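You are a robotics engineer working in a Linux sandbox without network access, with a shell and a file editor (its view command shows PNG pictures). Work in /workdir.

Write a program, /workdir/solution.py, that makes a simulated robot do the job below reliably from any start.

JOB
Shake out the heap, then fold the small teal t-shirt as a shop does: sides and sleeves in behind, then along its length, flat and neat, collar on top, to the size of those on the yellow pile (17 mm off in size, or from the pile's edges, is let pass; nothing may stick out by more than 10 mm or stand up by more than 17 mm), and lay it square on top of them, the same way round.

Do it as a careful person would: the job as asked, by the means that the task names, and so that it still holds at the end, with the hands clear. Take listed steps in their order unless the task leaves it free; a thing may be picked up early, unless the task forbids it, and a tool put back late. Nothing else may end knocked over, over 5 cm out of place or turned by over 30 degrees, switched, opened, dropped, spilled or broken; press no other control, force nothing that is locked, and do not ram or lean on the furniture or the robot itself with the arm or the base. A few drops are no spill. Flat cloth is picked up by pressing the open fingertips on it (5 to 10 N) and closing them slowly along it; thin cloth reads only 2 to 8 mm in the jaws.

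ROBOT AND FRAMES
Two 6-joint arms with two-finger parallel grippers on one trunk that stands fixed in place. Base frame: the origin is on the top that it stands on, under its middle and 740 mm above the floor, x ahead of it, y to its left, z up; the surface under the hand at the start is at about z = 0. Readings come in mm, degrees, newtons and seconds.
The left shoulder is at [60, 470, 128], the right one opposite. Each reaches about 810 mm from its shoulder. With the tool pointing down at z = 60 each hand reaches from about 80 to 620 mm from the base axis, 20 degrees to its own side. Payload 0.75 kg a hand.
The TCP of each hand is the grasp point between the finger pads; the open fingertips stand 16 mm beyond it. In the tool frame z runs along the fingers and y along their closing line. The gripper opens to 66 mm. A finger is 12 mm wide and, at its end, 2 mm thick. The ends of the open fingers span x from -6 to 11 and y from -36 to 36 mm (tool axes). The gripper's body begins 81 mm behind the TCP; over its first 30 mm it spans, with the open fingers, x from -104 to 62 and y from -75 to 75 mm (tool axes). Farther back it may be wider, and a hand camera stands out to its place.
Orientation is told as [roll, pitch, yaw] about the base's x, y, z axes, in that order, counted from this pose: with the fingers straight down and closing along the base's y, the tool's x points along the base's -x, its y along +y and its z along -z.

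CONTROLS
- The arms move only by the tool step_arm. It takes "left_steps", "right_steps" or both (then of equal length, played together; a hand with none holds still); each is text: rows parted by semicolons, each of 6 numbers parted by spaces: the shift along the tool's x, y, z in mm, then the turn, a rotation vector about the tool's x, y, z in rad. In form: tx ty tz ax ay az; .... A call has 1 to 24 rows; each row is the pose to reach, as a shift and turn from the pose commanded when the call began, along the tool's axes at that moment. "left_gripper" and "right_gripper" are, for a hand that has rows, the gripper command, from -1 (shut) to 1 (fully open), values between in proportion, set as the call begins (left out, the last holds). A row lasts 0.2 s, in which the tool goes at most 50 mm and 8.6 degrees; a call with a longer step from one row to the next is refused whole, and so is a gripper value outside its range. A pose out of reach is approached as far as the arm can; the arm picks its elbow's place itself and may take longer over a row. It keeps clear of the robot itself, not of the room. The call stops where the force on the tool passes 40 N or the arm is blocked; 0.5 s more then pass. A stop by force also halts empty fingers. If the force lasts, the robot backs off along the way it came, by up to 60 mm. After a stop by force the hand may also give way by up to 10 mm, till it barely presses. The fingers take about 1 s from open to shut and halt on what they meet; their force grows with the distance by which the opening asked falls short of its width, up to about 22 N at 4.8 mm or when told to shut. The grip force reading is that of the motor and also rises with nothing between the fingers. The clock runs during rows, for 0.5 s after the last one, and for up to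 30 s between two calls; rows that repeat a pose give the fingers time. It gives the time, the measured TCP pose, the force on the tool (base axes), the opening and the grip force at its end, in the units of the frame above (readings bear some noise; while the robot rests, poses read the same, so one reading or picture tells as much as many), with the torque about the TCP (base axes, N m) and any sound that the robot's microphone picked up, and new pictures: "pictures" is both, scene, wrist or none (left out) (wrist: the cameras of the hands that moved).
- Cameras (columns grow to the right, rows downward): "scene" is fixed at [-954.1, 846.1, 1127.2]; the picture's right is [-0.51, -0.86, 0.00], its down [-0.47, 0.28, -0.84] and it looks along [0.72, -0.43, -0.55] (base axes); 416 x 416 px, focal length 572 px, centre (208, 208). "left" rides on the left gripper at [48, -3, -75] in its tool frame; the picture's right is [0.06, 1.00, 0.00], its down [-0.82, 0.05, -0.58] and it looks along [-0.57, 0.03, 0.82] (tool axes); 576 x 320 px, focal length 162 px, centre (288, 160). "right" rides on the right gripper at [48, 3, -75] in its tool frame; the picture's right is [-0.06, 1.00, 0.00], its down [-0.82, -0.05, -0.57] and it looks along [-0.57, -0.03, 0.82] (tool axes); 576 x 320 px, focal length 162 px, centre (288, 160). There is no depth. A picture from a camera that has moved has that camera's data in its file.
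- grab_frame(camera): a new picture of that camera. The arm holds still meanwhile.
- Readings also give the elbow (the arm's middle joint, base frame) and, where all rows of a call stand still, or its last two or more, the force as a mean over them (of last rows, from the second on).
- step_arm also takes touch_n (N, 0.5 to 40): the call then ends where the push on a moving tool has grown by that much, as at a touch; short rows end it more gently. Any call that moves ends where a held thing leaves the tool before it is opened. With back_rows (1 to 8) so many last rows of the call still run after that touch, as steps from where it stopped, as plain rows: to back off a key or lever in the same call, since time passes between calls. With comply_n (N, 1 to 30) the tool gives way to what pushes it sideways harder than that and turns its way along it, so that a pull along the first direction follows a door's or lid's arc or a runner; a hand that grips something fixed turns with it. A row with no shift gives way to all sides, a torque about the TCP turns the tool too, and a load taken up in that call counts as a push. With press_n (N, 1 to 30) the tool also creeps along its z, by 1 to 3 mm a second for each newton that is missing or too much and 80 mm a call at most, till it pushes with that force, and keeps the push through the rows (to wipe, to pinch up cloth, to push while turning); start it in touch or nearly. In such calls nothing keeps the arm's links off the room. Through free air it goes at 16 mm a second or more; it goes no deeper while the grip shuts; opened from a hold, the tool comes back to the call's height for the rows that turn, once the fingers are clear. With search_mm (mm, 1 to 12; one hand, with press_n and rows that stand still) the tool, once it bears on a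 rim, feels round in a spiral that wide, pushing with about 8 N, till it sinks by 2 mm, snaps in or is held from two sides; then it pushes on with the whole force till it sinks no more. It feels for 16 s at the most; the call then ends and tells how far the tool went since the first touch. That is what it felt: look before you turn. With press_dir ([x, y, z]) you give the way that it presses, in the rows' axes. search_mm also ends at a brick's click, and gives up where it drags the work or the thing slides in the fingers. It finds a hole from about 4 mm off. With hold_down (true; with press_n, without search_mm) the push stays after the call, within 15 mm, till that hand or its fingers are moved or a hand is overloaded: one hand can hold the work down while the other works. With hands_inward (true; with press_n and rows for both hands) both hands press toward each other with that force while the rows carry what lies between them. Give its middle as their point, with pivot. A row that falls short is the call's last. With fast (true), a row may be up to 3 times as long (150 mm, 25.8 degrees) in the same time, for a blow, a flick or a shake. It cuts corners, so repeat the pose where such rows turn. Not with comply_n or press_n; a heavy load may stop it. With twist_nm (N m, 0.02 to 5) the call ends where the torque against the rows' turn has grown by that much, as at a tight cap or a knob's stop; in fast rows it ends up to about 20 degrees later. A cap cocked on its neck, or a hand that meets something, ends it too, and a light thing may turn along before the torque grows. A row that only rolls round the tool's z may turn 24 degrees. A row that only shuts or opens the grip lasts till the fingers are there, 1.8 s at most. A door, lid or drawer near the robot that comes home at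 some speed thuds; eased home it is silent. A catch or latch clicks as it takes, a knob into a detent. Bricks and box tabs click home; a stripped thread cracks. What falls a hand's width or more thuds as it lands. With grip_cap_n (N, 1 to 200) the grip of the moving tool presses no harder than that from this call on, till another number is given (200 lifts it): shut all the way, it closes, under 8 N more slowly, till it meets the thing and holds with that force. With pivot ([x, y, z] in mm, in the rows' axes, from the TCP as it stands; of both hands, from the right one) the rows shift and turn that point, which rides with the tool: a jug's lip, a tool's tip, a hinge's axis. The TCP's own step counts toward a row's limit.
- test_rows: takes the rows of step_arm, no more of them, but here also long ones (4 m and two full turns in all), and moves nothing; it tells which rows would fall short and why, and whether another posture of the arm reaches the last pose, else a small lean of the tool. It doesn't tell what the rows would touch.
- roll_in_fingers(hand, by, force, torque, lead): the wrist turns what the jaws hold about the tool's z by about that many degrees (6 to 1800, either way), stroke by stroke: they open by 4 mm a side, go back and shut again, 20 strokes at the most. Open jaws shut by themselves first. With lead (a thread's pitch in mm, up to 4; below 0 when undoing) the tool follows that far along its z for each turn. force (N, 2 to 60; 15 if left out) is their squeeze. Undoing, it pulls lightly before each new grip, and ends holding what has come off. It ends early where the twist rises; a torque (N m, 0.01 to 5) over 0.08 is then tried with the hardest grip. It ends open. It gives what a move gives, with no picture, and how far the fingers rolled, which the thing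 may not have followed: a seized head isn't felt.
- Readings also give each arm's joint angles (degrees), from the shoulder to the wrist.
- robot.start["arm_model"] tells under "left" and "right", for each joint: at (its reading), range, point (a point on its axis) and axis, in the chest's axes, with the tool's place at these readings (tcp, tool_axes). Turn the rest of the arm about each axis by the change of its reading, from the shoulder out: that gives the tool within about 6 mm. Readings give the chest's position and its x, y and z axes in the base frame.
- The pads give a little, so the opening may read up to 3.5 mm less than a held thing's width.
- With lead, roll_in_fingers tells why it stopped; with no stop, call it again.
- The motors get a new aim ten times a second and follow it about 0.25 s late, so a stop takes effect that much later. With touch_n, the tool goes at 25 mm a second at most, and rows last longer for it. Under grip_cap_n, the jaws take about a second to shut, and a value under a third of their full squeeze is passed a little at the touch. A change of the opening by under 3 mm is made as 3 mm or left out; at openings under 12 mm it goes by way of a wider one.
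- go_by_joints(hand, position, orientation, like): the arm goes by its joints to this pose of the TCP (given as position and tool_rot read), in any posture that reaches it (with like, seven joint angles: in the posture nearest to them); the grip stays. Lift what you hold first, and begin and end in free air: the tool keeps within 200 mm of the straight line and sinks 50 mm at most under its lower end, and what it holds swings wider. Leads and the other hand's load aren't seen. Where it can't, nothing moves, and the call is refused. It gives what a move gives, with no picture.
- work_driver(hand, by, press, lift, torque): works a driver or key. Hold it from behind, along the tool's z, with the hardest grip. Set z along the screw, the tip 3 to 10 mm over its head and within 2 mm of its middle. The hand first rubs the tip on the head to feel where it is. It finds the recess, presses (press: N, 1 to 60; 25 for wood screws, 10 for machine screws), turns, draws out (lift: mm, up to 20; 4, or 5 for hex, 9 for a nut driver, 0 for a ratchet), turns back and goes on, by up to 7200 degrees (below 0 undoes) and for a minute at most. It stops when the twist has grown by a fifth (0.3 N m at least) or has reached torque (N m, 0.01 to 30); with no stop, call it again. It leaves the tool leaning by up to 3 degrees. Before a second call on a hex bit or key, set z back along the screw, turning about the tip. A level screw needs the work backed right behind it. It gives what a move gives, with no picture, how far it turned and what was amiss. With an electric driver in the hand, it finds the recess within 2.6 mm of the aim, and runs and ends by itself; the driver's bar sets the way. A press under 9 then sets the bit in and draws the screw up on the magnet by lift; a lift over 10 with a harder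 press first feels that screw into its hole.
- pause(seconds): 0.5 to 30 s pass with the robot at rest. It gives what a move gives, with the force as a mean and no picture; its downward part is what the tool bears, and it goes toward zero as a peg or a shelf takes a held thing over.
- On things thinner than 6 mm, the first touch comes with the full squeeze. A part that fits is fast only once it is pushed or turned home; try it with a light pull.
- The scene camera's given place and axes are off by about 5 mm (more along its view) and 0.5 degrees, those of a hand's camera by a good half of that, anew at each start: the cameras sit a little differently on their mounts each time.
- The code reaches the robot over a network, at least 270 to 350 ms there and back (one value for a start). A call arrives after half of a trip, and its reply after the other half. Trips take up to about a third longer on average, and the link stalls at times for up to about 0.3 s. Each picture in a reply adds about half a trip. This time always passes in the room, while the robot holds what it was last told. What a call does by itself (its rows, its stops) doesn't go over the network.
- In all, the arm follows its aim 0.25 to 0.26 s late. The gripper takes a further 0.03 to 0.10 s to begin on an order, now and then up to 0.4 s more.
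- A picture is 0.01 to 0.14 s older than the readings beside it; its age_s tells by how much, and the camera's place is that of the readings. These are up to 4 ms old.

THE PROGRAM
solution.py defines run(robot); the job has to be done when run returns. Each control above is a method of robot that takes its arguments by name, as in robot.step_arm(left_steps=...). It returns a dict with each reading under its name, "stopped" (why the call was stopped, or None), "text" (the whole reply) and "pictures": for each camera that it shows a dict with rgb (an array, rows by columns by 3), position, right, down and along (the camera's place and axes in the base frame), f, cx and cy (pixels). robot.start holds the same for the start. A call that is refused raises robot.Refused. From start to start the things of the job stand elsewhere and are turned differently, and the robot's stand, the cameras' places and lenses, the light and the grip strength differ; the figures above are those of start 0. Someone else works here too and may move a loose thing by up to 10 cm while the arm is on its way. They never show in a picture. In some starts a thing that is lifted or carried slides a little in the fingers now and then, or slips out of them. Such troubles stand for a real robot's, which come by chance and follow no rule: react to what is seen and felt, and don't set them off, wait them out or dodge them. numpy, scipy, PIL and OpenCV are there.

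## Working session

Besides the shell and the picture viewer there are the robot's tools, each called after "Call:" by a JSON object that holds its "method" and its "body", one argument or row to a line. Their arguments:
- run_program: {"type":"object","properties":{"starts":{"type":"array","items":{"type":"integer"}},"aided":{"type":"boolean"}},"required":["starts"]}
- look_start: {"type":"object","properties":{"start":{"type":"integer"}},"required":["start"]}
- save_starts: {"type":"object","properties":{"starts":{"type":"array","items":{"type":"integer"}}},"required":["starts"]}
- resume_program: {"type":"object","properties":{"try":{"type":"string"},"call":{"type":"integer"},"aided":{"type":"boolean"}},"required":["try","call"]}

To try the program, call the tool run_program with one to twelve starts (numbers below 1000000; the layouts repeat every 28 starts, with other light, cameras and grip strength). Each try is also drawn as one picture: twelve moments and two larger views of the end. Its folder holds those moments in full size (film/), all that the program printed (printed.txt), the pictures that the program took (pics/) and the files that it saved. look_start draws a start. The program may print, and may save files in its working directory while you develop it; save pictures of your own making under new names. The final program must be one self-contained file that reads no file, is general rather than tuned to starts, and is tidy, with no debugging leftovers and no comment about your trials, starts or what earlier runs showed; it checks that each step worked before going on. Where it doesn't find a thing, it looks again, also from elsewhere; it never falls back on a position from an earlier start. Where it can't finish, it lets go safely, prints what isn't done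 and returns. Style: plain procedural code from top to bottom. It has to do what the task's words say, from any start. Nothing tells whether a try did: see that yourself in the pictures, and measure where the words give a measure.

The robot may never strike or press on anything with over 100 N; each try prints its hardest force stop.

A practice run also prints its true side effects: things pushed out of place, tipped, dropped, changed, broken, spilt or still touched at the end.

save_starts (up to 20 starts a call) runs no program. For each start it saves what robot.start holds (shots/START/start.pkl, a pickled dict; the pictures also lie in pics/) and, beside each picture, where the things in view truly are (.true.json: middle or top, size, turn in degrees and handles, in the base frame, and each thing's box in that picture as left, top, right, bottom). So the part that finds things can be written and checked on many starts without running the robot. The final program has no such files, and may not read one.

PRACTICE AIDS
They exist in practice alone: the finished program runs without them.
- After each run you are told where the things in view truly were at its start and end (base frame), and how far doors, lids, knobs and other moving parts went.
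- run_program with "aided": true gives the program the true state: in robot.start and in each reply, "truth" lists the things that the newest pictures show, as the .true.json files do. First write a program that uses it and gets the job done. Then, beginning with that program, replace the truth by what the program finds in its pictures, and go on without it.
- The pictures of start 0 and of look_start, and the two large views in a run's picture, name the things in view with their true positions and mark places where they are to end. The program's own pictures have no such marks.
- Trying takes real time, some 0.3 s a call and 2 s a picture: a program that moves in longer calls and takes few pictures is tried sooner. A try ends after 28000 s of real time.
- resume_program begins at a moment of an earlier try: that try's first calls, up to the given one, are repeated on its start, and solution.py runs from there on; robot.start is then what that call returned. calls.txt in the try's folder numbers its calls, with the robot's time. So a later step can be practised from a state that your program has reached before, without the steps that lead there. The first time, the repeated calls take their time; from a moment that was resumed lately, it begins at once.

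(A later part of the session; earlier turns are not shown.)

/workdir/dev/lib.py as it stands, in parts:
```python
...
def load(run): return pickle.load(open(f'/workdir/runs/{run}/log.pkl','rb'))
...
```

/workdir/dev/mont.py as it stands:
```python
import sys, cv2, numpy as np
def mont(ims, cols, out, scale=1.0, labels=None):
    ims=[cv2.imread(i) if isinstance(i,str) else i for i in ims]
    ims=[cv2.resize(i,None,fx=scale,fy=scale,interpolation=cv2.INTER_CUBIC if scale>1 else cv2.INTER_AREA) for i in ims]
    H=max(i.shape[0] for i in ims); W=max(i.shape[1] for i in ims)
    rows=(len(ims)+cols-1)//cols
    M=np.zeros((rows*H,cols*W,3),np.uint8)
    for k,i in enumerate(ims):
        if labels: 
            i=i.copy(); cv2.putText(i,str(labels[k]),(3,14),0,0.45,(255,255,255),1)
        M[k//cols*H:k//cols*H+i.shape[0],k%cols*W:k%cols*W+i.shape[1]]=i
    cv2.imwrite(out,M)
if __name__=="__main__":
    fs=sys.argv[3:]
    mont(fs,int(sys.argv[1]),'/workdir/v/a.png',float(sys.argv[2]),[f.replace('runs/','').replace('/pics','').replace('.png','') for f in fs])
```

```bash
cd /workdir; for s in 13 9; do grep -E 'survey' runs/015_start$s/trace.txt | sed -E 's/ F\[[^]]*\] o[0-9.]+ g[0-9]+//g' | cut -d' ' -f1,5- | head -12; done; python - <<'E'
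import sys; sys.path.insert(0,'/workdir/dev')
from lib import *
L=load('015_start13')
for i in (26,27,28): print(i,L[i]['tag'],L[i]['right_position'],[l for l in L[i]['text'].split('\n') if not l.startswith(('left_','right_','chest','t:','left joints','right joints'))], L[i]['args'].get('right_steps')[-50:])
print([k for k in L[27]])
E
```

```text
[8] l:[488, 222, 298, 18, -1, -30] r:[493, -43, 297, 41, 0, 36] 
[9] l:[323, 217, 295, 0, -1, -44] r:[324, -37, 287, 16, -1, 57] 
[10] l:[150, 218, 297, 0, 0, -71] r:[153, -37, 291, 2, 0, 78] 
[34] l:[494, 220, 279, 15, 0, -29] r:[498, -43, 270, 39, 0, 36] 
[35] l:[323, 219, 289, -1, 0, -44] r:[317, -38, 303, 19, -1, 57] 
[36] l:[151, 218, 294, -1, 0, -70] r:[145, -39, 305, 4, -2, 78] 
[47] l:[489, 219, 290, 17, 0, -29] r:[492, -44, 287, 40, 0, 36] 
[48] l:[325, 217, 290, -1, 0, -44] r:[323, -38, 279, 16, 0, 58] 
[49] l:[152, 218, 295, -1, 0, -70] r:[152, -39, 288, 2, 0, 78] 
[64] l:[489, 222, 303, 18, 0, -29] r:[489, -44, 299, 42, 0, 36] 
[65] l:[318, 221, 306, 2, 1, -44] r:[316, -41, 301, 19, -1, 58] 
[66] l:[146, 221, 303, 1, 2, -71] r:[144, -44, 304, 4, -2, 79] 
[8] l:[489, 219, 297, 18, -1, -30] r:[491, -42, 297, 41, 0, 36] 
[9] l:[323, 217, 294, 0, -1, -44] r:[324, -37, 289, 17, -1, 57] 
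[10] l:[151, 216, 297, 1, 0, -70] r:[153, -38, 297, 2, -1, 78] 
[34] l:[494, 222, 280, 16, 0, -29] r:[497, -42, 273, 39, 0, 36] 
[35] l:[325, 219, 290, -1, 0, -44] r:[325, -39, 278, 16, 0, 57] 
[36] l:[152, 220, 295, -1, 0, -70] r:[154, -40, 287, 2, 0, 78] 
[63] l:[493, 220, 278, 16, 0, -29] r:[492, -43, 297, 41, 0, 37] 
[64] l:[324, 218, 290, -1, 0, -44] r:[320, -39, 304, 19, 0, 58] 
[65] l:[151, 219, 293, -1, 0, -70] r:[148, -41, 310, 4, -1, 79] 
[79] l:[495, 220, 277, 15, 0, -29] r:[491, -35, 268, 39, 0, 37] 
[80] l:[324, 218, 288, -1, 0, -44] r:[316, -37, 301, 19, -1, 58] 
[81] l:[153, 217, 293, -1, 0, -70] r:[145, -41, 307, 5, -2, 78] 
26 spread>open_out>pinch_end>pinch [390.1, -13.4, 16.5] [] 00;0.00000 0.00000 0.00000 0.00000 0.00000 0.00000
27 spread>open_out>pinch_end>pinch [385.6, -7.6, 16.0] [] 0;0.00029 0.00079 -0.00172 0.00000 0.00000 0.00000
28 spread>open_out>shake [302.5, -119.8, 472.9] [] 971 -53.02262 -475.19198 0.03440 -0.73843 -0.76802
['stopped', 'text', 't', 'left_position', 'left_tool_rot', 'left_contact_force', 'left_mean force', 'left_ft_torque', 'left_opening', 'left_gripper_force', 'left_joint angles', 'left_elbow', 'right_position', 'right_tool_rot', 'right_contact_force', 'right_mean force', 'right_ft_torque', 'right_opening', 'right_gripper_force', 'right_joint angles', 'right_elbow', "right joints allow a turn about the tool's z of", 'chest position', 'chest axes', 'truth', 'pictures', 'call', 'args', 'tag', 'offsets', 'mount']
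```

```bash
cd /workdir && wc -l src/*.py && cat mk.sh && cat dev/x4.py
```

```text
  252 src/a_core.py
  191 src/b_see.py
  177 src/c_hands.py
  162 src/d_survey.py
  126 src/e_spread.py
   86 src/f_fold.py
   54 src/z_dev.py
 1048 total
#!/bin/bash
cd /workdir; cat src/[a-y]_*.py "$@" src/z_dev.py > solution.py; python -m py_compile solution.py && wc -l solution.py
def run(robot):
    begin(robot)
    learn_the_room()
    say("pile", STATE["pile"], "room", STATE["room"])
    shirt, axis, length = spread()
    say("READY", axis, length)
    stack(fold_length(fold_sides(shirt, axis, length), axis), axis)
```

```bash
cd /workdir && cat src/a_core.py src/b_see.py
```

```text
"""Shake out a heaped t-shirt, fold it as a shop does and lay it on the pile.

Lengths are mm, angles are degrees. A hand's pose is six numbers: x, y, z of the fingertips, how far
the fingers lean away from the shoulder, how far they lean to the left, and the roll about them.
"""
import cv2
import numpy as np

HANDS = ("left", "right")
SHOULDER = {"left": np.array([60.0, 470.0, 128.0]), "right": np.array([60.0, -470.0, 128.0])}
UPPER_ARM, FOREARM, WRIST_TO_TCP, TCP_TO_TIP = 306.0, 300.0, 199.7, 16.0
DOWN = np.diag([-1.0, 1.0, -1.0])
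X, Y, Z = np.eye(3)

STATE = {}


class Unfinished(Exception):
    """A step of the job could not be done."""


# ---------------------------------------------------------------- geometry

def unit(v):
    v = np.asarray(v, float)
    return v / (np.linalg.norm(v, axis=-1, keepdims=True) + 1e-9)


def turn(vector):
    """Rotation matrix of a rotation vector in degrees."""
    return cv2.Rodrigues(np.radians(np.asarray(vector, float)))[0]


def rotation_vector(matrix):
    return np.degrees(cv2.Rodrigues(matrix)[0].ravel())


def heading(v):
    return float(np.degrees(np.arctan2(v[1], v[0])))


def toward(angle):
    return np.array([np.cos(np.radians(angle)), np.sin(np.radians(angle))])


def wrap(angle, period=360.0):
    return (angle + period / 2) % period - period / 2


def placed(points, place):
    """Points of a flat thing's own frame in the base frame; place is x, y, heading."""
    return np.asarray(points, float) @ turn(Z * place[2])[:2, :2].T + place[:2]


def local(points, place):
    return (np.asarray(points, float) - place[:2]) @ turn(Z * place[2])[:2, :2]


def raised(points, z):
    points = np.asarray(points, float)
    return np.concatenate([points, np.full(points.shape[:-1] + (1,), float(z))], -1)


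def box(length, width):
    return np.array([[1, 1], [1, -1], [-1, -1], [-1, 1]]) * [length / 2, width / 2]


# ---------------------------------------------------------------- the arms

def frame(hand, pose):
    """TCP and tool axes of a pose."""
    azimuth = heading(pose[:2] - SHOULDER[hand][:2])
    axes = turn(Z * azimuth) @ turn(-Y * pose[3]) @ turn(X * pose[4]) @ DOWN @ turn(Z * pose[5])
    return pose[:3] - TCP_TO_TIP * axes[:, 2], axes


def pose_for(hand, tip, fingers, closing, roll_near=0.0, period=180.0):
    """The pose whose fingers point along one direction and close along another."""
    tip = np.asarray(tip, float)
    d = turn(-Z * heading(tip[:2] - SHOULDER[hand][:2])) @ unit(fingers)
    pose = np.r_[tip, np.degrees(np.arctan2(d[0], -d[2])), np.degrees(np.arcsin(d[1])), 0.0]
    axes = frame(hand, pose)[1]
    roll = np.degrees(np.arctan2(-closing @ axes[:, 0], closing @ axes[:, 1]))
    pose[5] = roll_near + wrap(roll - roll_near, period)
    return pose


def joints(hand, tcp, axes):
    """A point and the axis of each joint, and the bend of the wrist."""
    shoulder = SHOULDER[hand]
    wrist = tcp - WRIST_TO_TCP * axes[:, 2]
    span = np.linalg.norm(wrist - shoulder)
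    out = unit(wrist - shoulder)
    side = unit(np.cross(Z, out))
    cos = np.clip((UPPER_ARM ** 2 + span ** 2 - FOREARM ** 2) / (2 * UPPER_ARM * span), -1, 1)
    elbow = shoulder + UPPER_ARM * (cos * out + np.sqrt(1 - cos ** 2) * np.cross(out, side))
    forearm = unit(wrist - elbow)
    pitch = np.cross(forearm, axes[:, 2])
    pitch = unit(pitch * np.sign(pitch @ side) + 0.01 * side)
    bend = np.degrees(np.arccos(np.clip(forearm @ axes[:, 2], -1, 1)))
    return [(shoulder, Z), (shoulder, side), (elbow, side), (wrist, forearm), (wrist, pitch), (tcp, axes[:, 2])], bend


def reachable(hand, pose):
    chain, bend = joints(hand, *frame(hand, pose))
    wrist = chain[3][0] - SHOULDER[hand]
    in_front = wrist[:2] @ unit(pose[:2] - SHOULDER[hand][:2]) > 70
    return in_front and 180 < np.linalg.norm(wrist) < 580 and bend < 122 and chain[2][0][1] > -530


def eased(hand, tip, closing, fingers, roll_near, period):
    """The pose nearest to the one asked that the arm reaches with ease by leaning the fingers, or None."""
    tip = np.asarray(tip, float)
    side = unit(np.cross(Z, tip - SHOULDER[hand]))
    closing = side if closing is None else np.r_[closing, 0.0][:3]
    for lean in sorted(range(-39, 101, 3), key=abs):
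        pose = pose_for(hand, tip, turn(-side * lean) @ unit(fingers), closing, roll_near, period)
        if reachable(hand, pose):
            return pose
    return None


def easy_pose(hand, tip, closing=None, fingers=-Z, roll_near=0.0, period=180.0):
    pose = eased(hand, tip, closing, fingers, roll_near, period)
    if pose is None:
        raise Unfinished("a place lies out of the %s hand's reach" % hand)
    return pose


def shifted(hand, pose, by):
    """A pose moved elsewhere, turned as little as may be."""
    axes = frame(hand, pose)[1]
    return easy_pose(hand, pose[:3] + by, axes[:, 1], axes[:, 2], pose[5])


def joint_error(chain, offsets):
    """Rotation and shift from where the motors read the hand to where it is."""
    spin, shift = np.eye(3), np.zeros(3)
    for (point, axis), angle in zip(chain, offsets):
        step = turn(axis * angle)
        shift = shift + spin @ (point - step @ point)
        spin = spin @ step
    return spin, shift


def reading(hand, reply):
    roll, pitch, yaw = reply[hand + "_tool_rot"]
    return np.array(reply[hand + "_position"], float), turn(Z * yaw) @ turn(Y * pitch) @ turn(X * roll) @ DOWN


def where(hand):
    """The pose that a hand has got to."""
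    tcp, axes = reading(hand, STATE["reply"])
    spin, shift = joint_error(joints(hand, tcp, axes)[0], STATE["offsets"][hand])
    tcp, axes = spin @ tcp + shift, spin @ axes
    return pose_for(hand, tcp + TCP_TO_TIP * axes[:, 2], axes[:, 2], axes[:, 1], STATE["pose"][hand][5], 360.0)


def command_for(hand, pose):
    """What the motors must read for a pose. A nearly straight wrist is kept in the arm's plane."""
    goal, goal_axes = frame(hand, pose)
    share = np.clip((joints(hand, goal, goal_axes)[1] - 15) / 15, 0, 1)
    tcp, axes = goal, goal_axes
    for _ in range(3):
        spin, shift = joint_error(joints(hand, tcp, axes)[0], STATE["offsets"][hand])
        tip = spin.T @ (pose[:3] - shift)
        plain = frame(hand, np.r_[tip, pose[3:]])[1]
        axes = turn(share * rotation_vector(spin.T @ goal_axes @ plain.T)) @ plain
        tcp = tip - TCP_TO_TIP * axes[:, 2]
    return tcp, axes


def resync(hand):
    STATE["command"][hand] = reading(hand, STATE["reply"])
    STATE["pose"][hand] = where(hand)


def row_text(hand, commands):
    tcp, axes = STATE["command"][hand]
    rows = [np.r_[axes.T @ (p - tcp), np.radians(rotation_vector(axes.T @ r))] for p, r in commands]
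    return ";".join(" ".join("%.5f" % v for v in row) for row in rows)


def plan(routes, step=45.0, swivel=7.5):
    """Cut the hands' routes into rows; the hands pass their waypoints together."""
    now = {hand: STATE["pose"][hand] for hand in routes}
    last = {hand: STATE["command"][hand] for hand in routes}
    rows = {hand: [] for hand in routes}
    for i in range(max(len(route) for route in routes.values())):
        goal = {hand: np.array(route[min(i, len(route) - 1)], float) for hand, route in routes.items()}
        count = 1
        while True:
            part, excess = {}, 0.0
            for hand in routes:
                poses = np.linspace(now[hand], goal[hand], count + 1)[1:]
                part[hand] = [(pose, command_for(hand, pose)) for pose in poses]
                chain = [last[hand]] + [command for _, command in part[hand]]
                for (p, r), (q, s) in zip(chain, chain[1:]):
                    excess = max(excess, np.linalg.norm(q - p) / step, np.linalg.norm(rotation_vector(r.T @ s)) / swivel)
            if excess <= 1:
                break
            if count > 150:
                raise Unfinished("no smooth way for the hand")
            count = max(count + 1, int(count * min(excess, 8)))
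        for hand in routes:
            rows[hand] += part[hand]
            last[hand] = part[hand][-1][1]
        now = goal
    return rows


def move(routes, grip=None, step=45.0, swivel=7.5, rest=0, **options):
    """Take each hand through its waypoints. Tells whether the whole way was gone."""
    routes = {hand: np.atleast_2d(np.array(route, float)) for hand, route in routes.items()}
    rows = plan(routes, step, swivel)
    rows = {hand: part + [part[-1]] * rest for hand, part in rows.items()}
    count = len(next(iter(rows.values())))
    for first in range(0, count, 24):
        arguments = dict(options)
        if first + 24 < count:
            arguments.pop("pictures", None)
        for hand, part in rows.items():
            arguments[hand + "_steps"] = row_text(hand, [command for _, command in part[first:first + 24]])
            if grip is not None and first == 0:
                arguments[hand + "_gripper"] = grip
        reply = STATE["reply"] = STATE["robot"].step_arm(**arguments)
        cut_short = bool(reply["stopped"]) or any("out of reach" in key for key in reply)
        for hand, part in rows.items():
            STATE["pose"][hand], STATE["command"][hand] = part[first:first + 24][-1]
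            lag = np.linalg.norm(reading(hand, reply)[0] - STATE["command"][hand][0])
            if cut_short or lag > 30 or "press_n" in options:
                resync(hand)
        if cut_short:
            return False
    return True


def jaws(width):
    """Gripper command for an opening."""
    return width / 33.0 - 1.0


def stay(hands, **options):
    return move({hand: STATE["pose"][hand] for hand in hands}, **options)


def begin(robot):
    STATE.update(robot=robot, reply=robot.start, command={}, pose={hand: np.zeros(6) for hand in HANDS},
                 offsets={hand: np.zeros(6) for hand in HANDS}, mount={hand: np.zeros(6) for hand in HANDS})
    for hand in HANDS:
        resync(hand)


# ---------------------------------------------------------------- pictures

PILE_SIZE, PILE_TOP = np.array([229.0, 189.0]), 50.0
BOARD_SIZE, BOARD_TOP = np.array([280.0, 240.0]), 8.0
FINGER_CORNERS = np.array([[9.2, -33.5, 16.0], [9.2, 33.5, 16.0]])


def colours(rgb):
    """Masks of the teal cloth, its orange print, the yellow pile and the black robot."""
    r, g, b = cv2.GaussianBlur(rgb.astype(np.float32), (0, 0), 0.8).transpose(2, 0, 1)
    teal = (g - r) / (g + r + 20) > 0.06
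    warm = (r - b) / (r + 20) > 0.55
    orange = warm & (g < 0.58 * r)
    return {"teal": teal, "orange": orange, "yellow": warm & ~orange, "dark": ~teal & (np.maximum(r, g) < 50)}


def view_of(hand, reply):
    picture = reply["pictures"][hand]
    tcp, axes = reading(hand, reply)
    view = dict(picture, hand=hand, tcp=tcp, axes=axes, chain=joints(hand, tcp, axes)[0], **colours(picture["rgb"]))
    view["eye"], view["sight"] = camera_place(view, STATE["offsets"][hand], STATE["mount"][hand])
    return view


def camera_place(view, offsets, mount):
    spin, shift = joint_error(view["chain"], offsets)
    sight = turn(view["axes"] @ mount[:3]) @ np.stack([view["right"], view["down"], view["along"]], 1)
    return spin @ (view["position"] + view["axes"] @ mount[3:]) + shift, spin @ sight


def project(view, points, place=None):
    """Pixel columns and rows of points; those behind the camera land far outside."""
    eye, sight = place or (view["eye"], view["sight"])
    d = (points - eye) @ sight
    pixels = view["f"] * d[..., :2] / np.maximum(d[..., 2:], 1.0) + [view["cx"] - 0.5, view["cy"] - 0.5]
    return np.where(d[..., 2:] > 10, np.clip(pixels, -999, 9999), -999.0)


def sample(image, pixels, outside=0.0):
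    """An image's values at a table of pixels."""
    return cv2.remap(image.astype(np.float32), pixels.astype(np.float32), None, cv2.INTER_LINEAR,
                     borderMode=cv2.BORDER_CONSTANT, borderValue=outside)


def grown(mask, size):
    return cv2.dilate(mask.astype(np.uint8), np.ones((size, size), np.uint8)) > 0


def grid(low, high, cell):
    """Table of x, y points; rows run along x."""
    return np.stack(np.meshgrid(np.arange(low[0], high[0], cell), np.arange(low[1], high[1], cell), indexing="ij"), -1)


def drawn(polygon, points):
    """Mask of a polygon on a grid."""
    cell = points[1, 0, 0] - points[0, 0, 0]
    mask = np.zeros(points.shape[:2], np.uint8)
    corners = np.round((np.asarray(polygon) - points[0, 0])[:, ::-1] / cell * 16).astype(np.int32)
    return cv2.fillPoly(mask, [corners], 1, shift=4).astype(np.float32)


def rough_pile(views):
    """Place of the pile from its colours; the print lies away from the collar."""
    points, patch = grid((-200, -600), (600, 300), 6.0), grid((-168, -168), (169, 169), 6.0)
    body, emblem = 0.0, 0.0
    for view in views:
        pixels = project(view, raised(points, PILE_TOP - 5))
        pile = view["yellow"] | view["orange"]
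        body = body + sample(np.where(pile, 1.0, np.where(view["dark"], 0.0, -0.7)), pixels)
        emblem = emblem + sample(view["orange"], pixels)
    best, place = 0.0, None
    for angle in range(-180, 180, 4):
        here = np.array([0.0, 0.0, angle])
        score = (cv2.filter2D(body, -1, drawn(placed(box(*PILE_SIZE), here), patch))
                 + cv2.filter2D(emblem, -1, drawn(placed(box(90, 130) - [50, 0], here), patch)))
        if score.max() > best:
            best, place = score.max(), np.r_[points.reshape(-1, 2)[score.argmax()], angle]
    return place if best * 36 > 0.4 * PILE_SIZE.prod() else None


# ---------------------------------------------------------------- calibration

def finger_corners(views):
    """Pixels of the open fingers' tips, which stay dark in all pictures of a hand."""
    bright = np.percentile([view["rgb"].mean(2) for view in views], 70, axis=0)
    bright = cv2.resize(cv2.GaussianBlur(bright.astype(np.float32), (0, 0), 0.6), None, fx=4, fy=4)
    corners = []
    for column, inward in ((232, 1), (343, -1)):
        window = bright[4 * 105:4 * 150, 4 * (column - 22):4 * (column + 22)]
        rows, columns = np.nonzero(window < np.mean(np.percentile(window, [3, 70])))
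        i = np.argmax(0.6 * inward * columns - rows)
        corners.append([column - 22 + (columns[i] - 1.5) / 4, 105 + (rows[i] - 1.5) / 4])
    return np.array(corners)


def landmarks(room):
    """Points on the edges of the board and of the table: where, along what, toward the bright side."""
    front, left, back = room[5:8]
    board = raised(placed(box(*room[3:5]), room[:3]), BOARD_TOP)
    table = raised([[front, -560], [front, left], [back, left], [back, -560]], 0.0) @ turn(Z * room[8]).T
    edges = [(board[i - 1], board[i], 30) for i in range(4)] + [(table[i], table[i + 1], 60) for i in range(3)]
    points = np.vstack([a + (b - a) * np.linspace(0.05, 0.95, n)[:, None] for a, b, n in edges])
    along = np.vstack([np.tile(unit(b - a), (n, 1)) for a, b, n in edges])
    return points, along, np.cross(along, Z), np.repeat(np.arange(7), [n for _, _, n in edges])


def edge_strengths(view, points, along, inward, offsets):
    """How much brighter the picture gets across each edge point, at some pixel offsets."""
    if "shade" not in view:
        view["shade"] = np.log(cv2.GaussianBlur(view["rgb"][..., 2].astype(np.float32), (0, 0), 0.7) + 8)
        view["busy"] = grown(view["teal"] | view["yellow"] | view["orange"] | view["dark"], 5)
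    pixels = project(view, points)
    tangent = unit(project(view, points + along) - pixels)
    normal = tangent[:, ::-1] * [-1, 1]
    normal *= np.sign(((project(view, points + inward) - pixels) * normal).sum(1))[:, None]
    line = pixels[:, None] + offsets[None, :, None] * normal[:, None]
    strength = sum(sample(view["shade"], line + (normal + k * tangent)[:, None], np.nan)
                   - sample(view["shade"], line + (k * tangent - normal)[:, None], np.nan) for k in (-2, 0, 2)) / 3
    strength[(sample(view["busy"], line, 1.0) > 0) | np.isnan(strength)] = -1
    return pixels, normal, strength


def edge_matches(view, room, reach, edges):
    points, along, inward, edge = landmarks(room)
    offsets = np.arange(-reach, reach + 0.1, 0.5)
    pixels, normal, strength = edge_strengths(view, points, along, inward, offsets)
    peak = np.clip(strength.argmax(1), 1, len(offsets) - 2)
    before, top, after = (strength[np.arange(len(peak)), peak + k] for k in (-1, 0, 1))
    good = (top > 0.04) & (top >= before) & (top >= after) & (np.minimum(before, after) > 0) & (edge < edges)
    good &= strength[:, len(offsets) // 2] > -1
    shift = offsets[peak] + 0.25 * (before - after) / np.minimum(before - 2 * top + after, -1e-6)
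    return np.nonzero(good)[0], (pixels + shift[:, None] * normal)[good], normal[good]


def scan_table(views, room):
    """Put the table's edges where the pictures agree on them."""
    for k, values in ((5, np.arange(-260, 20, 5)), (6, np.arange(540, 760, 5)), (7, np.arange(620, 900, 5))):
        scores = []
        for value in values:
            room[k] = value
            points, along, inward, edge = landmarks(room)
            mine = edge == k - 1
            scores.append(sum(np.clip(edge_strengths(view, points[mine], along[mine], inward[mine],
                                                     np.arange(-2.0, 3))[2].max(1), 0, 0.2).sum() for view in views))
        room[k] = values[np.argmax(np.convolve(scores, [1, 2, 3, 2, 1], "same"))]


def calibrate(views, pile):
    """Find the joints' offsets and the cameras' mounts that make all pictures agree.

    Returns the board's place and the share of edge points that fit.
    """
    tips = {hand: finger_corners([view for view in views if view["hand"] == hand]) for hand in HANDS}
    prior = np.r_[np.zeros(24), pile, BOARD_SIZE, -100, 625, 750, 0]
    spread = np.r_[np.tile([1.3, 0.8, 1.0, 2.5, 1.8, 2.5, 0.3, 0.3, 0.3, 3, 3, 3], 2), 40, 40, 8, 1, 1, 200, 200, 200, 0.3]
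    value = prior.copy()

    def place_of(view, value):
        mine = value[12 * HANDS.index(view["hand"]):][:12]
        return camera_place(view, mine[:6], mine[6:])

    def misfit(value, matches):
        points = landmarks(value[24:])[0]
        parts = [((project(view, points[index], place_of(view, value)) - pixels) * normal).sum(1)
                 for view, (index, pixels, normal) in zip(views, matches)]
        for k, hand in enumerate(HANDS):
            view = next(view for view in views if view["hand"] == hand)
            place = camera_place(view, np.zeros(6), value[12 * k + 6:12 * k + 12])
            parts.append((project(view, view["tcp"] + FINGER_CORNERS @ view["axes"].T, place) - tips[hand]).ravel())
        return np.concatenate(parts)

    for stage, (reach, edges) in enumerate(((24, 4), (16, 4), (8, 4), (14, 7), (8, 7), (5, 7), (3, 7), (2.5, 7))):
        if stage == 3:
            scan_table(views, value[24:])
        matches = [edge_matches(view, value[24:], reach, edges) for view in views]
        for _ in range(3):
            error = misfit(value, matches)
            slope = np.stack([(misfit(value + 1e-3 * spread * e, matches) - error) * 1e3 for e in np.eye(len(value))], 1)
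            weight = 1 / (1 + (5 * error / reach) ** 2) / max(1.5, reach / 2) ** 2
            weight[-8:] = 2 / (1 + (error[-8:] / 4) ** 2)
            value -= spread * np.linalg.solve(slope.T @ (slope * weight[:, None]) + np.eye(len(value)),
                                              slope.T @ (weight * error) + (value - prior) / spread)
        for view in views:
            view["eye"], view["sight"] = place_of(view, value)
    for k, hand in enumerate(HANDS):
        STATE["offsets"][hand], STATE["mount"][hand] = value[12 * k:12 * k + 6], value[12 * k + 6:12 * k + 12]
    STATE["room"] = value[24:]
    fitting = [np.sum(np.abs(part) < 1.0) for part in np.split(error[:-8], np.cumsum([len(m[0]) for m in matches])[:-1])]
    return value[24:27], fitting
```

```bash
cd /workdir && cat src/c_hands.py src/d_survey.py
```

```text
# ---------------------------------------------------------------- handling cloth

PARK = {"left": [330, 400, 280, 0, 0, 0], "right": [330, -300, 280, 0, 0, 0]}
OWN_SIDE = {"left": 1, "right": -1}
HAND_BALLS = np.array([[0, 52, -95, 25], [0, -52, -95, 25], [-80, 0, -105, 28], [45, 0, -90, 22],
                       [0, 25, -45, 20], [0, -25, -45, 20]])
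MAST_BALLS = np.vstack([np.linspace([0, 0, 100, 18], [-160, 0, 570, 18], 16), [[0, 0, 20, 50], [0, 0, 60, 38]]])
BASKET_SIDE, BASKET_TOP = 365.0, 90.0


class Setback(Exception):
    """A step went wrong in a way that a fresh try may mend."""


def balls(hand, pose):
    """An arm as balls: x, y, z, radius."""
    tcp, axes = frame(hand, pose)
    chain = joints(hand, tcp, axes)[0]
    links = np.vstack([np.linspace(chain[2][0], chain[3][0], 8), np.linspace(chain[3][0], tcp - 100 * axes[:, 2], 4)])
    return np.vstack([np.c_[links, np.full(12, 36)], np.c_[tcp + HAND_BALLS[:, :3] @ axes.T, HAND_BALLS[:, 3]]])


def gap(a, b):
    return (np.linalg.norm(a[:, None, :3] - b[None, :, :3], axis=-1) - a[:, None, 3] - b[None, :, 3]).min()


def room_gap(arm):
    """How far an arm stays from the mast, the table, the pile and the basket."""
    over_pile = (np.abs(local(arm[:, :2], STATE["pile"])) < PILE_SIZE / 2 + arm[:, 3:]).all(1)
    ground = np.where(arm[:, 1] + arm[:, 3] > BASKET_SIDE, BASKET_TOP, np.where(over_pile, PILE_TOP, 0.0))
    return min(gap(arm, MAST_BALLS) - 15, (arm[:, 2] - arm[:, 3] - ground).min())


def pinch_choices(hand, tip, closing, period, slack):
    """Poses that can pinch at a point, each with its cost and its balls, the best first."""
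    choices = []
    for swivel in np.unique([0, -slack, slack, -slack / 2, slack / 2]):
        for half in np.arange(0, 360, period):
            across = np.r_[toward(heading(closing) + swivel + half), 0]
            for lean in range(-40, 41, 10):
                for cant in (0, -10, 10, -20, 20):
                    fingers = turn(across * lean) @ turn(np.cross(Z, across) * cant) @ -Z
                    pose = pose_for(hand, tip, fingers, across, 0.0, 360.0)
                    if abs(pose[5]) < 160 and reachable(hand, pose):
                        arm = balls(hand, pose)
                        cost = abs(swivel) / 10 + abs(lean) / 15 + (cant / 8) ** 2 + abs(pose[5]) / 100
                        if room_gap(arm) > 12:
                            choices.append((cost, pose, arm))
    return sorted(choices, key=lambda choice: choice[0])


def pinch_poses(wishes, period=180, slack=30):
    """Poses for one or two hands, from each one's point and closing line, that keep them apart."""
    choices = [pinch_choices(hand, tip, closing, period, slack)[:80] for hand, (tip, closing) in wishes.items()]
    if len(choices) == 1:
        teams = [(choice,) for choice in choices[0]]
    else:
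        teams = sorted(((a, b) for a in choices[0] for b in choices[1]), key=lambda team: team[0][0] + team[1][0])
    for team in teams:
        if len(team) == 1 or gap(team[0][2], team[1][2]) > 20:
            return {hand: choice[1] for hand, choice in zip(wishes, team)}
    return None


def holding(hand):
    return STATE["reply"][hand + "_opening"] > 0.8


def go(routes, **options):
    """A move through free air."""
    if not move(routes, **options):
        raise Setback("a hand was stopped on its way")


def carry(routes, **options):
    """A move with cloth in the hands."""
    if not (move(routes, **options) and all(holding(hand) for hand in routes)):
        raise Setback("the cloth slipped from a hand")


def pinch(poses, width=40, height=130, idle=None, sweep=(0, 0)):
    """Come down on the cloth, press on it and shut the fingers. A sweep keeps the leading finger still."""
    go({hand: shifted(hand, poses[hand], Z * height) if hand in poses else PARK[hand] for hand in list(poses) + (idle or [])},
       grip=jaws(width))
    near = {hand: shifted(hand, pose, Z * 22) for hand, pose in poses.items()}
    move(near, step=30, rest=1)
    lag = {hand: np.clip(near[hand][:2] - where(hand)[:2], -8, 8) for hand in poses}
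    move({hand: pose + np.r_[0.8 * lag[hand], 3, 0, 0, 0] for hand, pose in poses.items()}, step=20, rest=1)
    stay(poses, press_n=7, rest=1)
    move({hand: STATE["pose"][hand] + np.r_[sweep, 0, 0, 0, 0] for hand in poses}, grip=-1, press_n=7, step=7, rest=3)
    if not all(holding(hand) for hand in poses):
        raise Setback("the fingers caught no cloth")


def settle(goals):
    """Make up for the lag of the soft joints, so that the hands come to rest where they should."""
    for _ in range(2):
        errors = {hand: goal[:3] - where(hand)[:3] for hand, goal in goals.items()}
        if np.abs(list(errors.values())).max() > 3:
            carry({hand: STATE["pose"][hand] + np.r_[np.clip(0.8 * error, -10, 10), 0, 0, 0] for hand, error in errors.items()}, rest=1)


def let_go(hands, away=(0, 0)):
    """Open the fingers a little, and draw them off and up."""
    stay(hands, grip=jaws(24), rest=1)
    go({hand: [shifted(hand, STATE["pose"][hand], np.r_[away, rise]) for rise in (18, 130)] for hand in hands})


def pair_poses(station, width, spreads, back):
    """Poses of two hands side by side that lean apart and back, and how clear they keep."""
    facing, poses = toward(station[3]), {}
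    for (hand, side), spread in zip(OWN_SIDE.items(), spreads):
        outward = side * toward(station[3] + 90)
        fingers = np.r_[-np.tan(np.radians(spread)) * outward - np.tan(np.radians(back)) * facing, -1]
        poses[hand] = eased(hand, np.r_[station[:2] + outward * width / 2, station[2]], side * facing, fingers,
                            side * 20 - station[3], 360.0)
        if poses[hand] is None:
            return None, -1.0
    arms = [balls(hand, pose) for hand, pose in poses.items()]
    return poses, min(gap(*arms), gap(np.vstack(arms), MAST_BALLS) - 10)


def pair(stations, width):
    """Routes for two hands side by side; a station is x, y, z of their middle and the way they face."""
    best, routes = 0.0, None
    for left, right, back in sorted(np.ndindex(8, 4, 4), key=lambda leans: np.linalg.norm(np.multiply(leans, [1, 1, 2]))):
        poses, least = [], np.inf
        for station in np.array(stations, float):
            found, clearance = pair_poses(station, width, (8 * left, 8 * right), 12 * back)
            poses, least = poses + [found], min(least, clearance)
            if least <= best:
                break
        if least > best:
            best, routes = least, {hand: [pose[hand] for pose in poses] for hand in HANDS}
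        if best > 20:
            break
    if routes is None:
        raise Unfinished("the hands cannot carry the shirt there together")
    return routes


def shake(routes):
    """Jerk the hands up and down between two poses each, and end at the first."""
    carry({hand: route[0] for hand, route in routes.items()})
    carry({hand: [low, low, high, high] * 3 for hand, (high, low) in routes.items()}, fast=True, step=100, swivel=22, rest=2)


def pinch_pair(points, inward, **options):
    """Pinch an edge of the cloth with both hands, the left at the first point. Tells how far apart they are."""
    facing = toward(heading(points[0] - points[1]) - 90)
    poses = pinch_poses({hand: (np.r_[point + 9 * inward, 0], OWN_SIDE[hand] * facing) for hand, point in zip(HANDS, points)},
                        period=360, slack=20)
    if poses is None:
        raise Setback("the hands cannot get at the cloth's edge")
    pinch(poses, **options)
    return np.linalg.norm(points[0] - points[1])


def put_down():
    """Lower whatever the hands still hold to the free part of the table, let go and draw back."""
    for hand in HANDS:
        resync(hand)
    held = [hand for hand in HANDS if holding(hand) and STATE["reply"][hand + "_opening"] < 15]
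    for hand in HANDS:
        if hand not in held:
            move({hand: STATE["pose"][hand]}, grip=jaws(30))
            move({hand: [shifted(hand, STATE["pose"][hand], Z * max(0, 160 - STATE["pose"][hand][2])), PARK[hand]]})
    if len(held) == 2:
        width = np.linalg.norm(where("left")[:3] - where("right")[:3])
        move(pair([(330, 110, max(where("left")[2], 200), 0), (400, 110, 35, 0)], width))
    elif held:
        hand, height = held[0], max(where(held[0])[2], 200)
        move({hand: [easy_pose(hand, [330, 100, z], roll_near=STATE["pose"][hand][5]) for z in (height, 50)]})
    if held:
        stay(held, grip=jaws(30), rest=1)
        move({hand: shifted(hand, STATE["pose"][hand], Z * 150) for hand in held})

# ---------------------------------------------------------------- looking at the table

SHIRT_LENGTH, HALF_WIDTH = 425.0, 156.0
CELL = 2.0
TABLE = grid((-40, -420), (680, 460), CELL)
CALIBRATION_POSES = {
    "left": [[230, 280, 354, 0, 0, 0], [333, 178, 334, 10, 0, 50], [252, 76, 285, 15, 0, 0],
             [404, 76, 245, 20, 0, 90], [334, 146, 315, 20, 0, 150], [284, -68, 187, 35, 0, 60]],
    "right": [[300, -250, 354, 0, 0, 0], [332, -198, 334, 10, 0, -50], [298, -302, 284, -10, 0, 0],
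              [380, -330, 244, 0, 0, -90], [334, -247, 315, 20, 0, -150], [400, -400, 234, 0, 0, -60]]}
OPEN_FINGERS = np.array([[0, 126], [90, 132], [226, 109], [243, 117], [243, 142], [196, 262], [168, 304], [392, 304],
                         [368, 275], [331, 146], [335, 120], [345, 117], [478, 155], [576, 156], [576, 320], [0, 320]])


def look_from(routes, **options):
    go(routes, rest=2, pictures="wrist", **options)
    return [view_of(hand, STATE["reply"]) for hand in routes]


def learn_the_room():
    """Find the pile and calibrate both arms on the edges of its board and of the table."""
    views = []
    for poses in zip(*CALIBRATION_POSES.values()):
        views += look_from(dict(zip(HANDS, poses)), grip=1)
    STATE["pile"] = rough_pile([view for view in views if view["hand"] == "right"])
    if STATE["pile"] is None:
        raise Unfinished("the yellow pile was not found")
    calibrate(views, STATE["pile"])
    for hand in HANDS:
        resync(hand)
    go({"left": easy_pose("left", [330, 230, 320], Y), "right": PARK["right"]})


def shirt_pixels(view):
    """Masks of the shirt with its print, of the pile, and of the robot."""
    warm = view["yellow"] | view["orange"]
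    count, labels = cv2.connectedComponents(warm.astype(np.uint8))
    yellow_share = np.bincount(labels.ravel(), view["yellow"].ravel(), count) / np.bincount(labels.ravel())
    pile = warm & (yellow_share[labels] > 0.4) & (np.bincount(labels.ravel())[labels] > 150)
    shirt = cv2.morphologyEx((view["teal"] | warm & ~pile).astype(np.uint8), cv2.MORPH_CLOSE, np.ones((3, 3))) > 0
    fingers = cv2.fillPoly(np.zeros(shirt.shape, np.uint8), [OPEN_FINGERS], 1)[:, ::OWN_SIDE[view["hand"]]] > 0
    return shirt, pile, fingers | grown(view["dark"], 7)


def largest(mask):
    count, labels = cv2.connectedComponents(cv2.morphologyEx(mask.astype(np.uint8), cv2.MORPH_OPEN, np.ones((3, 3))))
    sizes = np.bincount(labels.ravel(), minlength=2)[1:]
    return labels == 1 + sizes.argmax()


def from_above(views, height=4.0):
    """The views joined into maps of the table; the nearest and steepest view counts most.

    The footprint is where all views see the shirt, which also holds for a tall heap.
    """
    points = raised(TABLE, height)
    weights, sums, footprint = 1e-12, 0.0, True
    for view in views:
        shirt, pile, robot = shirt_pixels(view)
        pixels, ray = project(view, points), points - view["eye"]
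        visible = sample(robot, pixels, 1.0) < 0.01
        weight = visible * (300 * ray[..., 2] ** 2 / np.linalg.norm(ray, axis=-1) ** 3) ** 6
        here = np.stack([sample(mask, pixels) for mask in (shirt, pile, shirt & (view["orange"] | view["yellow"]))])
        weights, sums = weights + weight, sums + weight * here
        footprint = footprint & (~visible | (here[0] + here[1] > 0.1))
    shirt, pile, emblem = sums / weights > 0.5
    return {"shirt": largest(shirt), "footprint": largest(shirt & footprint), "pile": largest(pile), "print": emblem}


def area(mask):
    return mask.sum() * CELL ** 2


def survey(stations=(150, 320, 490)):
    """Look over the free part of the table with both hands."""
    views = []
    for x in sorted(stations, reverse=bool(STATE["pose"]["left"][0] > np.mean(stations))):
        views += look_from({"left": easy_pose("left", [x, 220, 300], Y), "right": easy_pose("right", [x, -40, 300], Y)}, grip=1)
    sight = from_above(views)
    if area(sight["shirt"]) < 5000:
        raise Unfinished("the teal shirt was not found")
    return sight


def end_of(shirt, direction):
    """The outermost bit of cloth in a direction, and the way it points."""
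    points = TABLE[shirt]
    tip = points[np.argmax(points @ direction)]
    tip = points[np.linalg.norm(points - tip, axis=1) < 10].mean(0)
    outward = unit(tip - points[np.linalg.norm(points - tip, axis=1) < 45].mean(0))
    return tip + 3 * outward, outward


def rim(mask, place, axis, side, stations):
    """How far a mask reaches along one of a place's axes, to one side, at some stations on the other."""
    points = local(TABLE[mask], place)
    return side * np.array([np.max(side * points[np.abs(points[:, 1 - axis] - station) < 1.5, axis], initial=-999) + 0.5
                            for station in stations])


def fitted_line(stations, values):
    """Slope, offset and unevenness of the line through most of some values."""
    first, second = np.triu_indices(len(stations), len(stations) // 3)
    slope = np.median((values[second] - values[first]) / (stations[second] - stations[first]))
    offset = np.median(values - slope * stations)
    return slope, offset, np.percentile(np.abs(values - slope * stations - offset), 90)


def find_hem(shirt):
    """The middle of the hem with the way to the collar, and its two corners; None unless it lies flat."""
    patch, best, place = grid((-252, -252), (253, 253), 3 * CELL), 0.8, None
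    for angle in range(0, 360, 4):
        def region(start, end, half):
            return drawn(placed(box(end - start, 2 * half) + [(start + end) / 2, 0], np.array([0, 0, angle])), patch)
        inside = region(8, 160, HALF_WIDTH - 8)
        around = region(-30, 160, HALF_WIDTH + 30) * (1 - region(-8, 170, HALF_WIDTH + 8))
        score = cv2.filter2D(shirt[::3, ::3].astype(np.float32), -1, inside / inside.sum() - around / around.sum(),
                             borderType=cv2.BORDER_CONSTANT)
        if score.max() > best:
            best, place = score.max(), np.r_[TABLE[::3, ::3].reshape(-1, 2)[score.argmax()], angle]
    if place is None:
        return None
    across, along = np.arange(-125.0, 126, 5), np.arange(20.0, 161, 5)
    slope, offset, uneven = fitted_line(across, rim(shirt, place, 0, -1, across))
    sides = [fitted_line(along, rim(shirt, place, 1, side, along)) for side in (1, -1)]
    if uneven > 10 or max(side[2] for side in sides) > 10 or abs(sides[0][1] - sides[1][1] - 2 * HALF_WIDTH) > 25:
        return None
    corners = placed([[offset + slope * side[1], side[1]] for side in sides], place)
    return np.r_[corners.mean(0), heading(corners[0] - corners[1]) - 90], corners


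def find_collar(shirt, hem):
    """The middle between the collar's two points; None unless collar and shoulders lie flat."""
    across = np.arange(-110.0, 111, 4)
    shape = np.interp(np.abs(across), [0, 25, 42, 50, 128], [-14, -12, -6, 0, -28])
    fits = [(fitted_line(across, rim(shirt, hem, 0, 1, across + shift) - shape), shift) for shift in range(-60, 61, 2)]
    (_, length, uneven), shift = min(fits, key=lambda fit: fit[0][2])
    say("collar", length, uneven, shift)
    return placed([length, shift], hem) if uneven < 12 and abs(length - SHIRT_LENGTH) < 25 else None


def fitted_box(mask, place):
    """Place, length and width of a nearly rectangular thing, from a rough place of it."""
    for _ in range(3):
        points = local(TABLE[mask], place)
        low, high = np.percentile(points, [15, 85], axis=0)
        along = np.arange(low[0], high[0], 4.0)
        slopes = [fitted_line(along, rim(mask, place, 1, side, along))[0] for side in (1, -1)]
        place = np.r_[placed((low + high) / 2, place), place[2] + np.degrees(np.mean(slopes))]
    half = (high - low) / 2
    ends = np.array([[side * np.percentile(side * rim(mask, place, axis, side, np.linspace(-1, 1, 31) * half[1 - axis]), 70)
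                      for axis in (0, 1)] for side in (-1, 1)])
    return np.r_[placed(ends.mean(0), place), place[2]], ends[1] - ends[0]


def look_at_pile(height):
    """Maps from the right hand above the pile, true at some height."""
    views = []
    for x, y in ((-75, -30), (25, 30)):
        views += look_from({"right": easy_pose("right", np.r_[STATE["pile"][:2] + [x, y], 290], Y)}, grip=1)
    return from_above(views, height)
```

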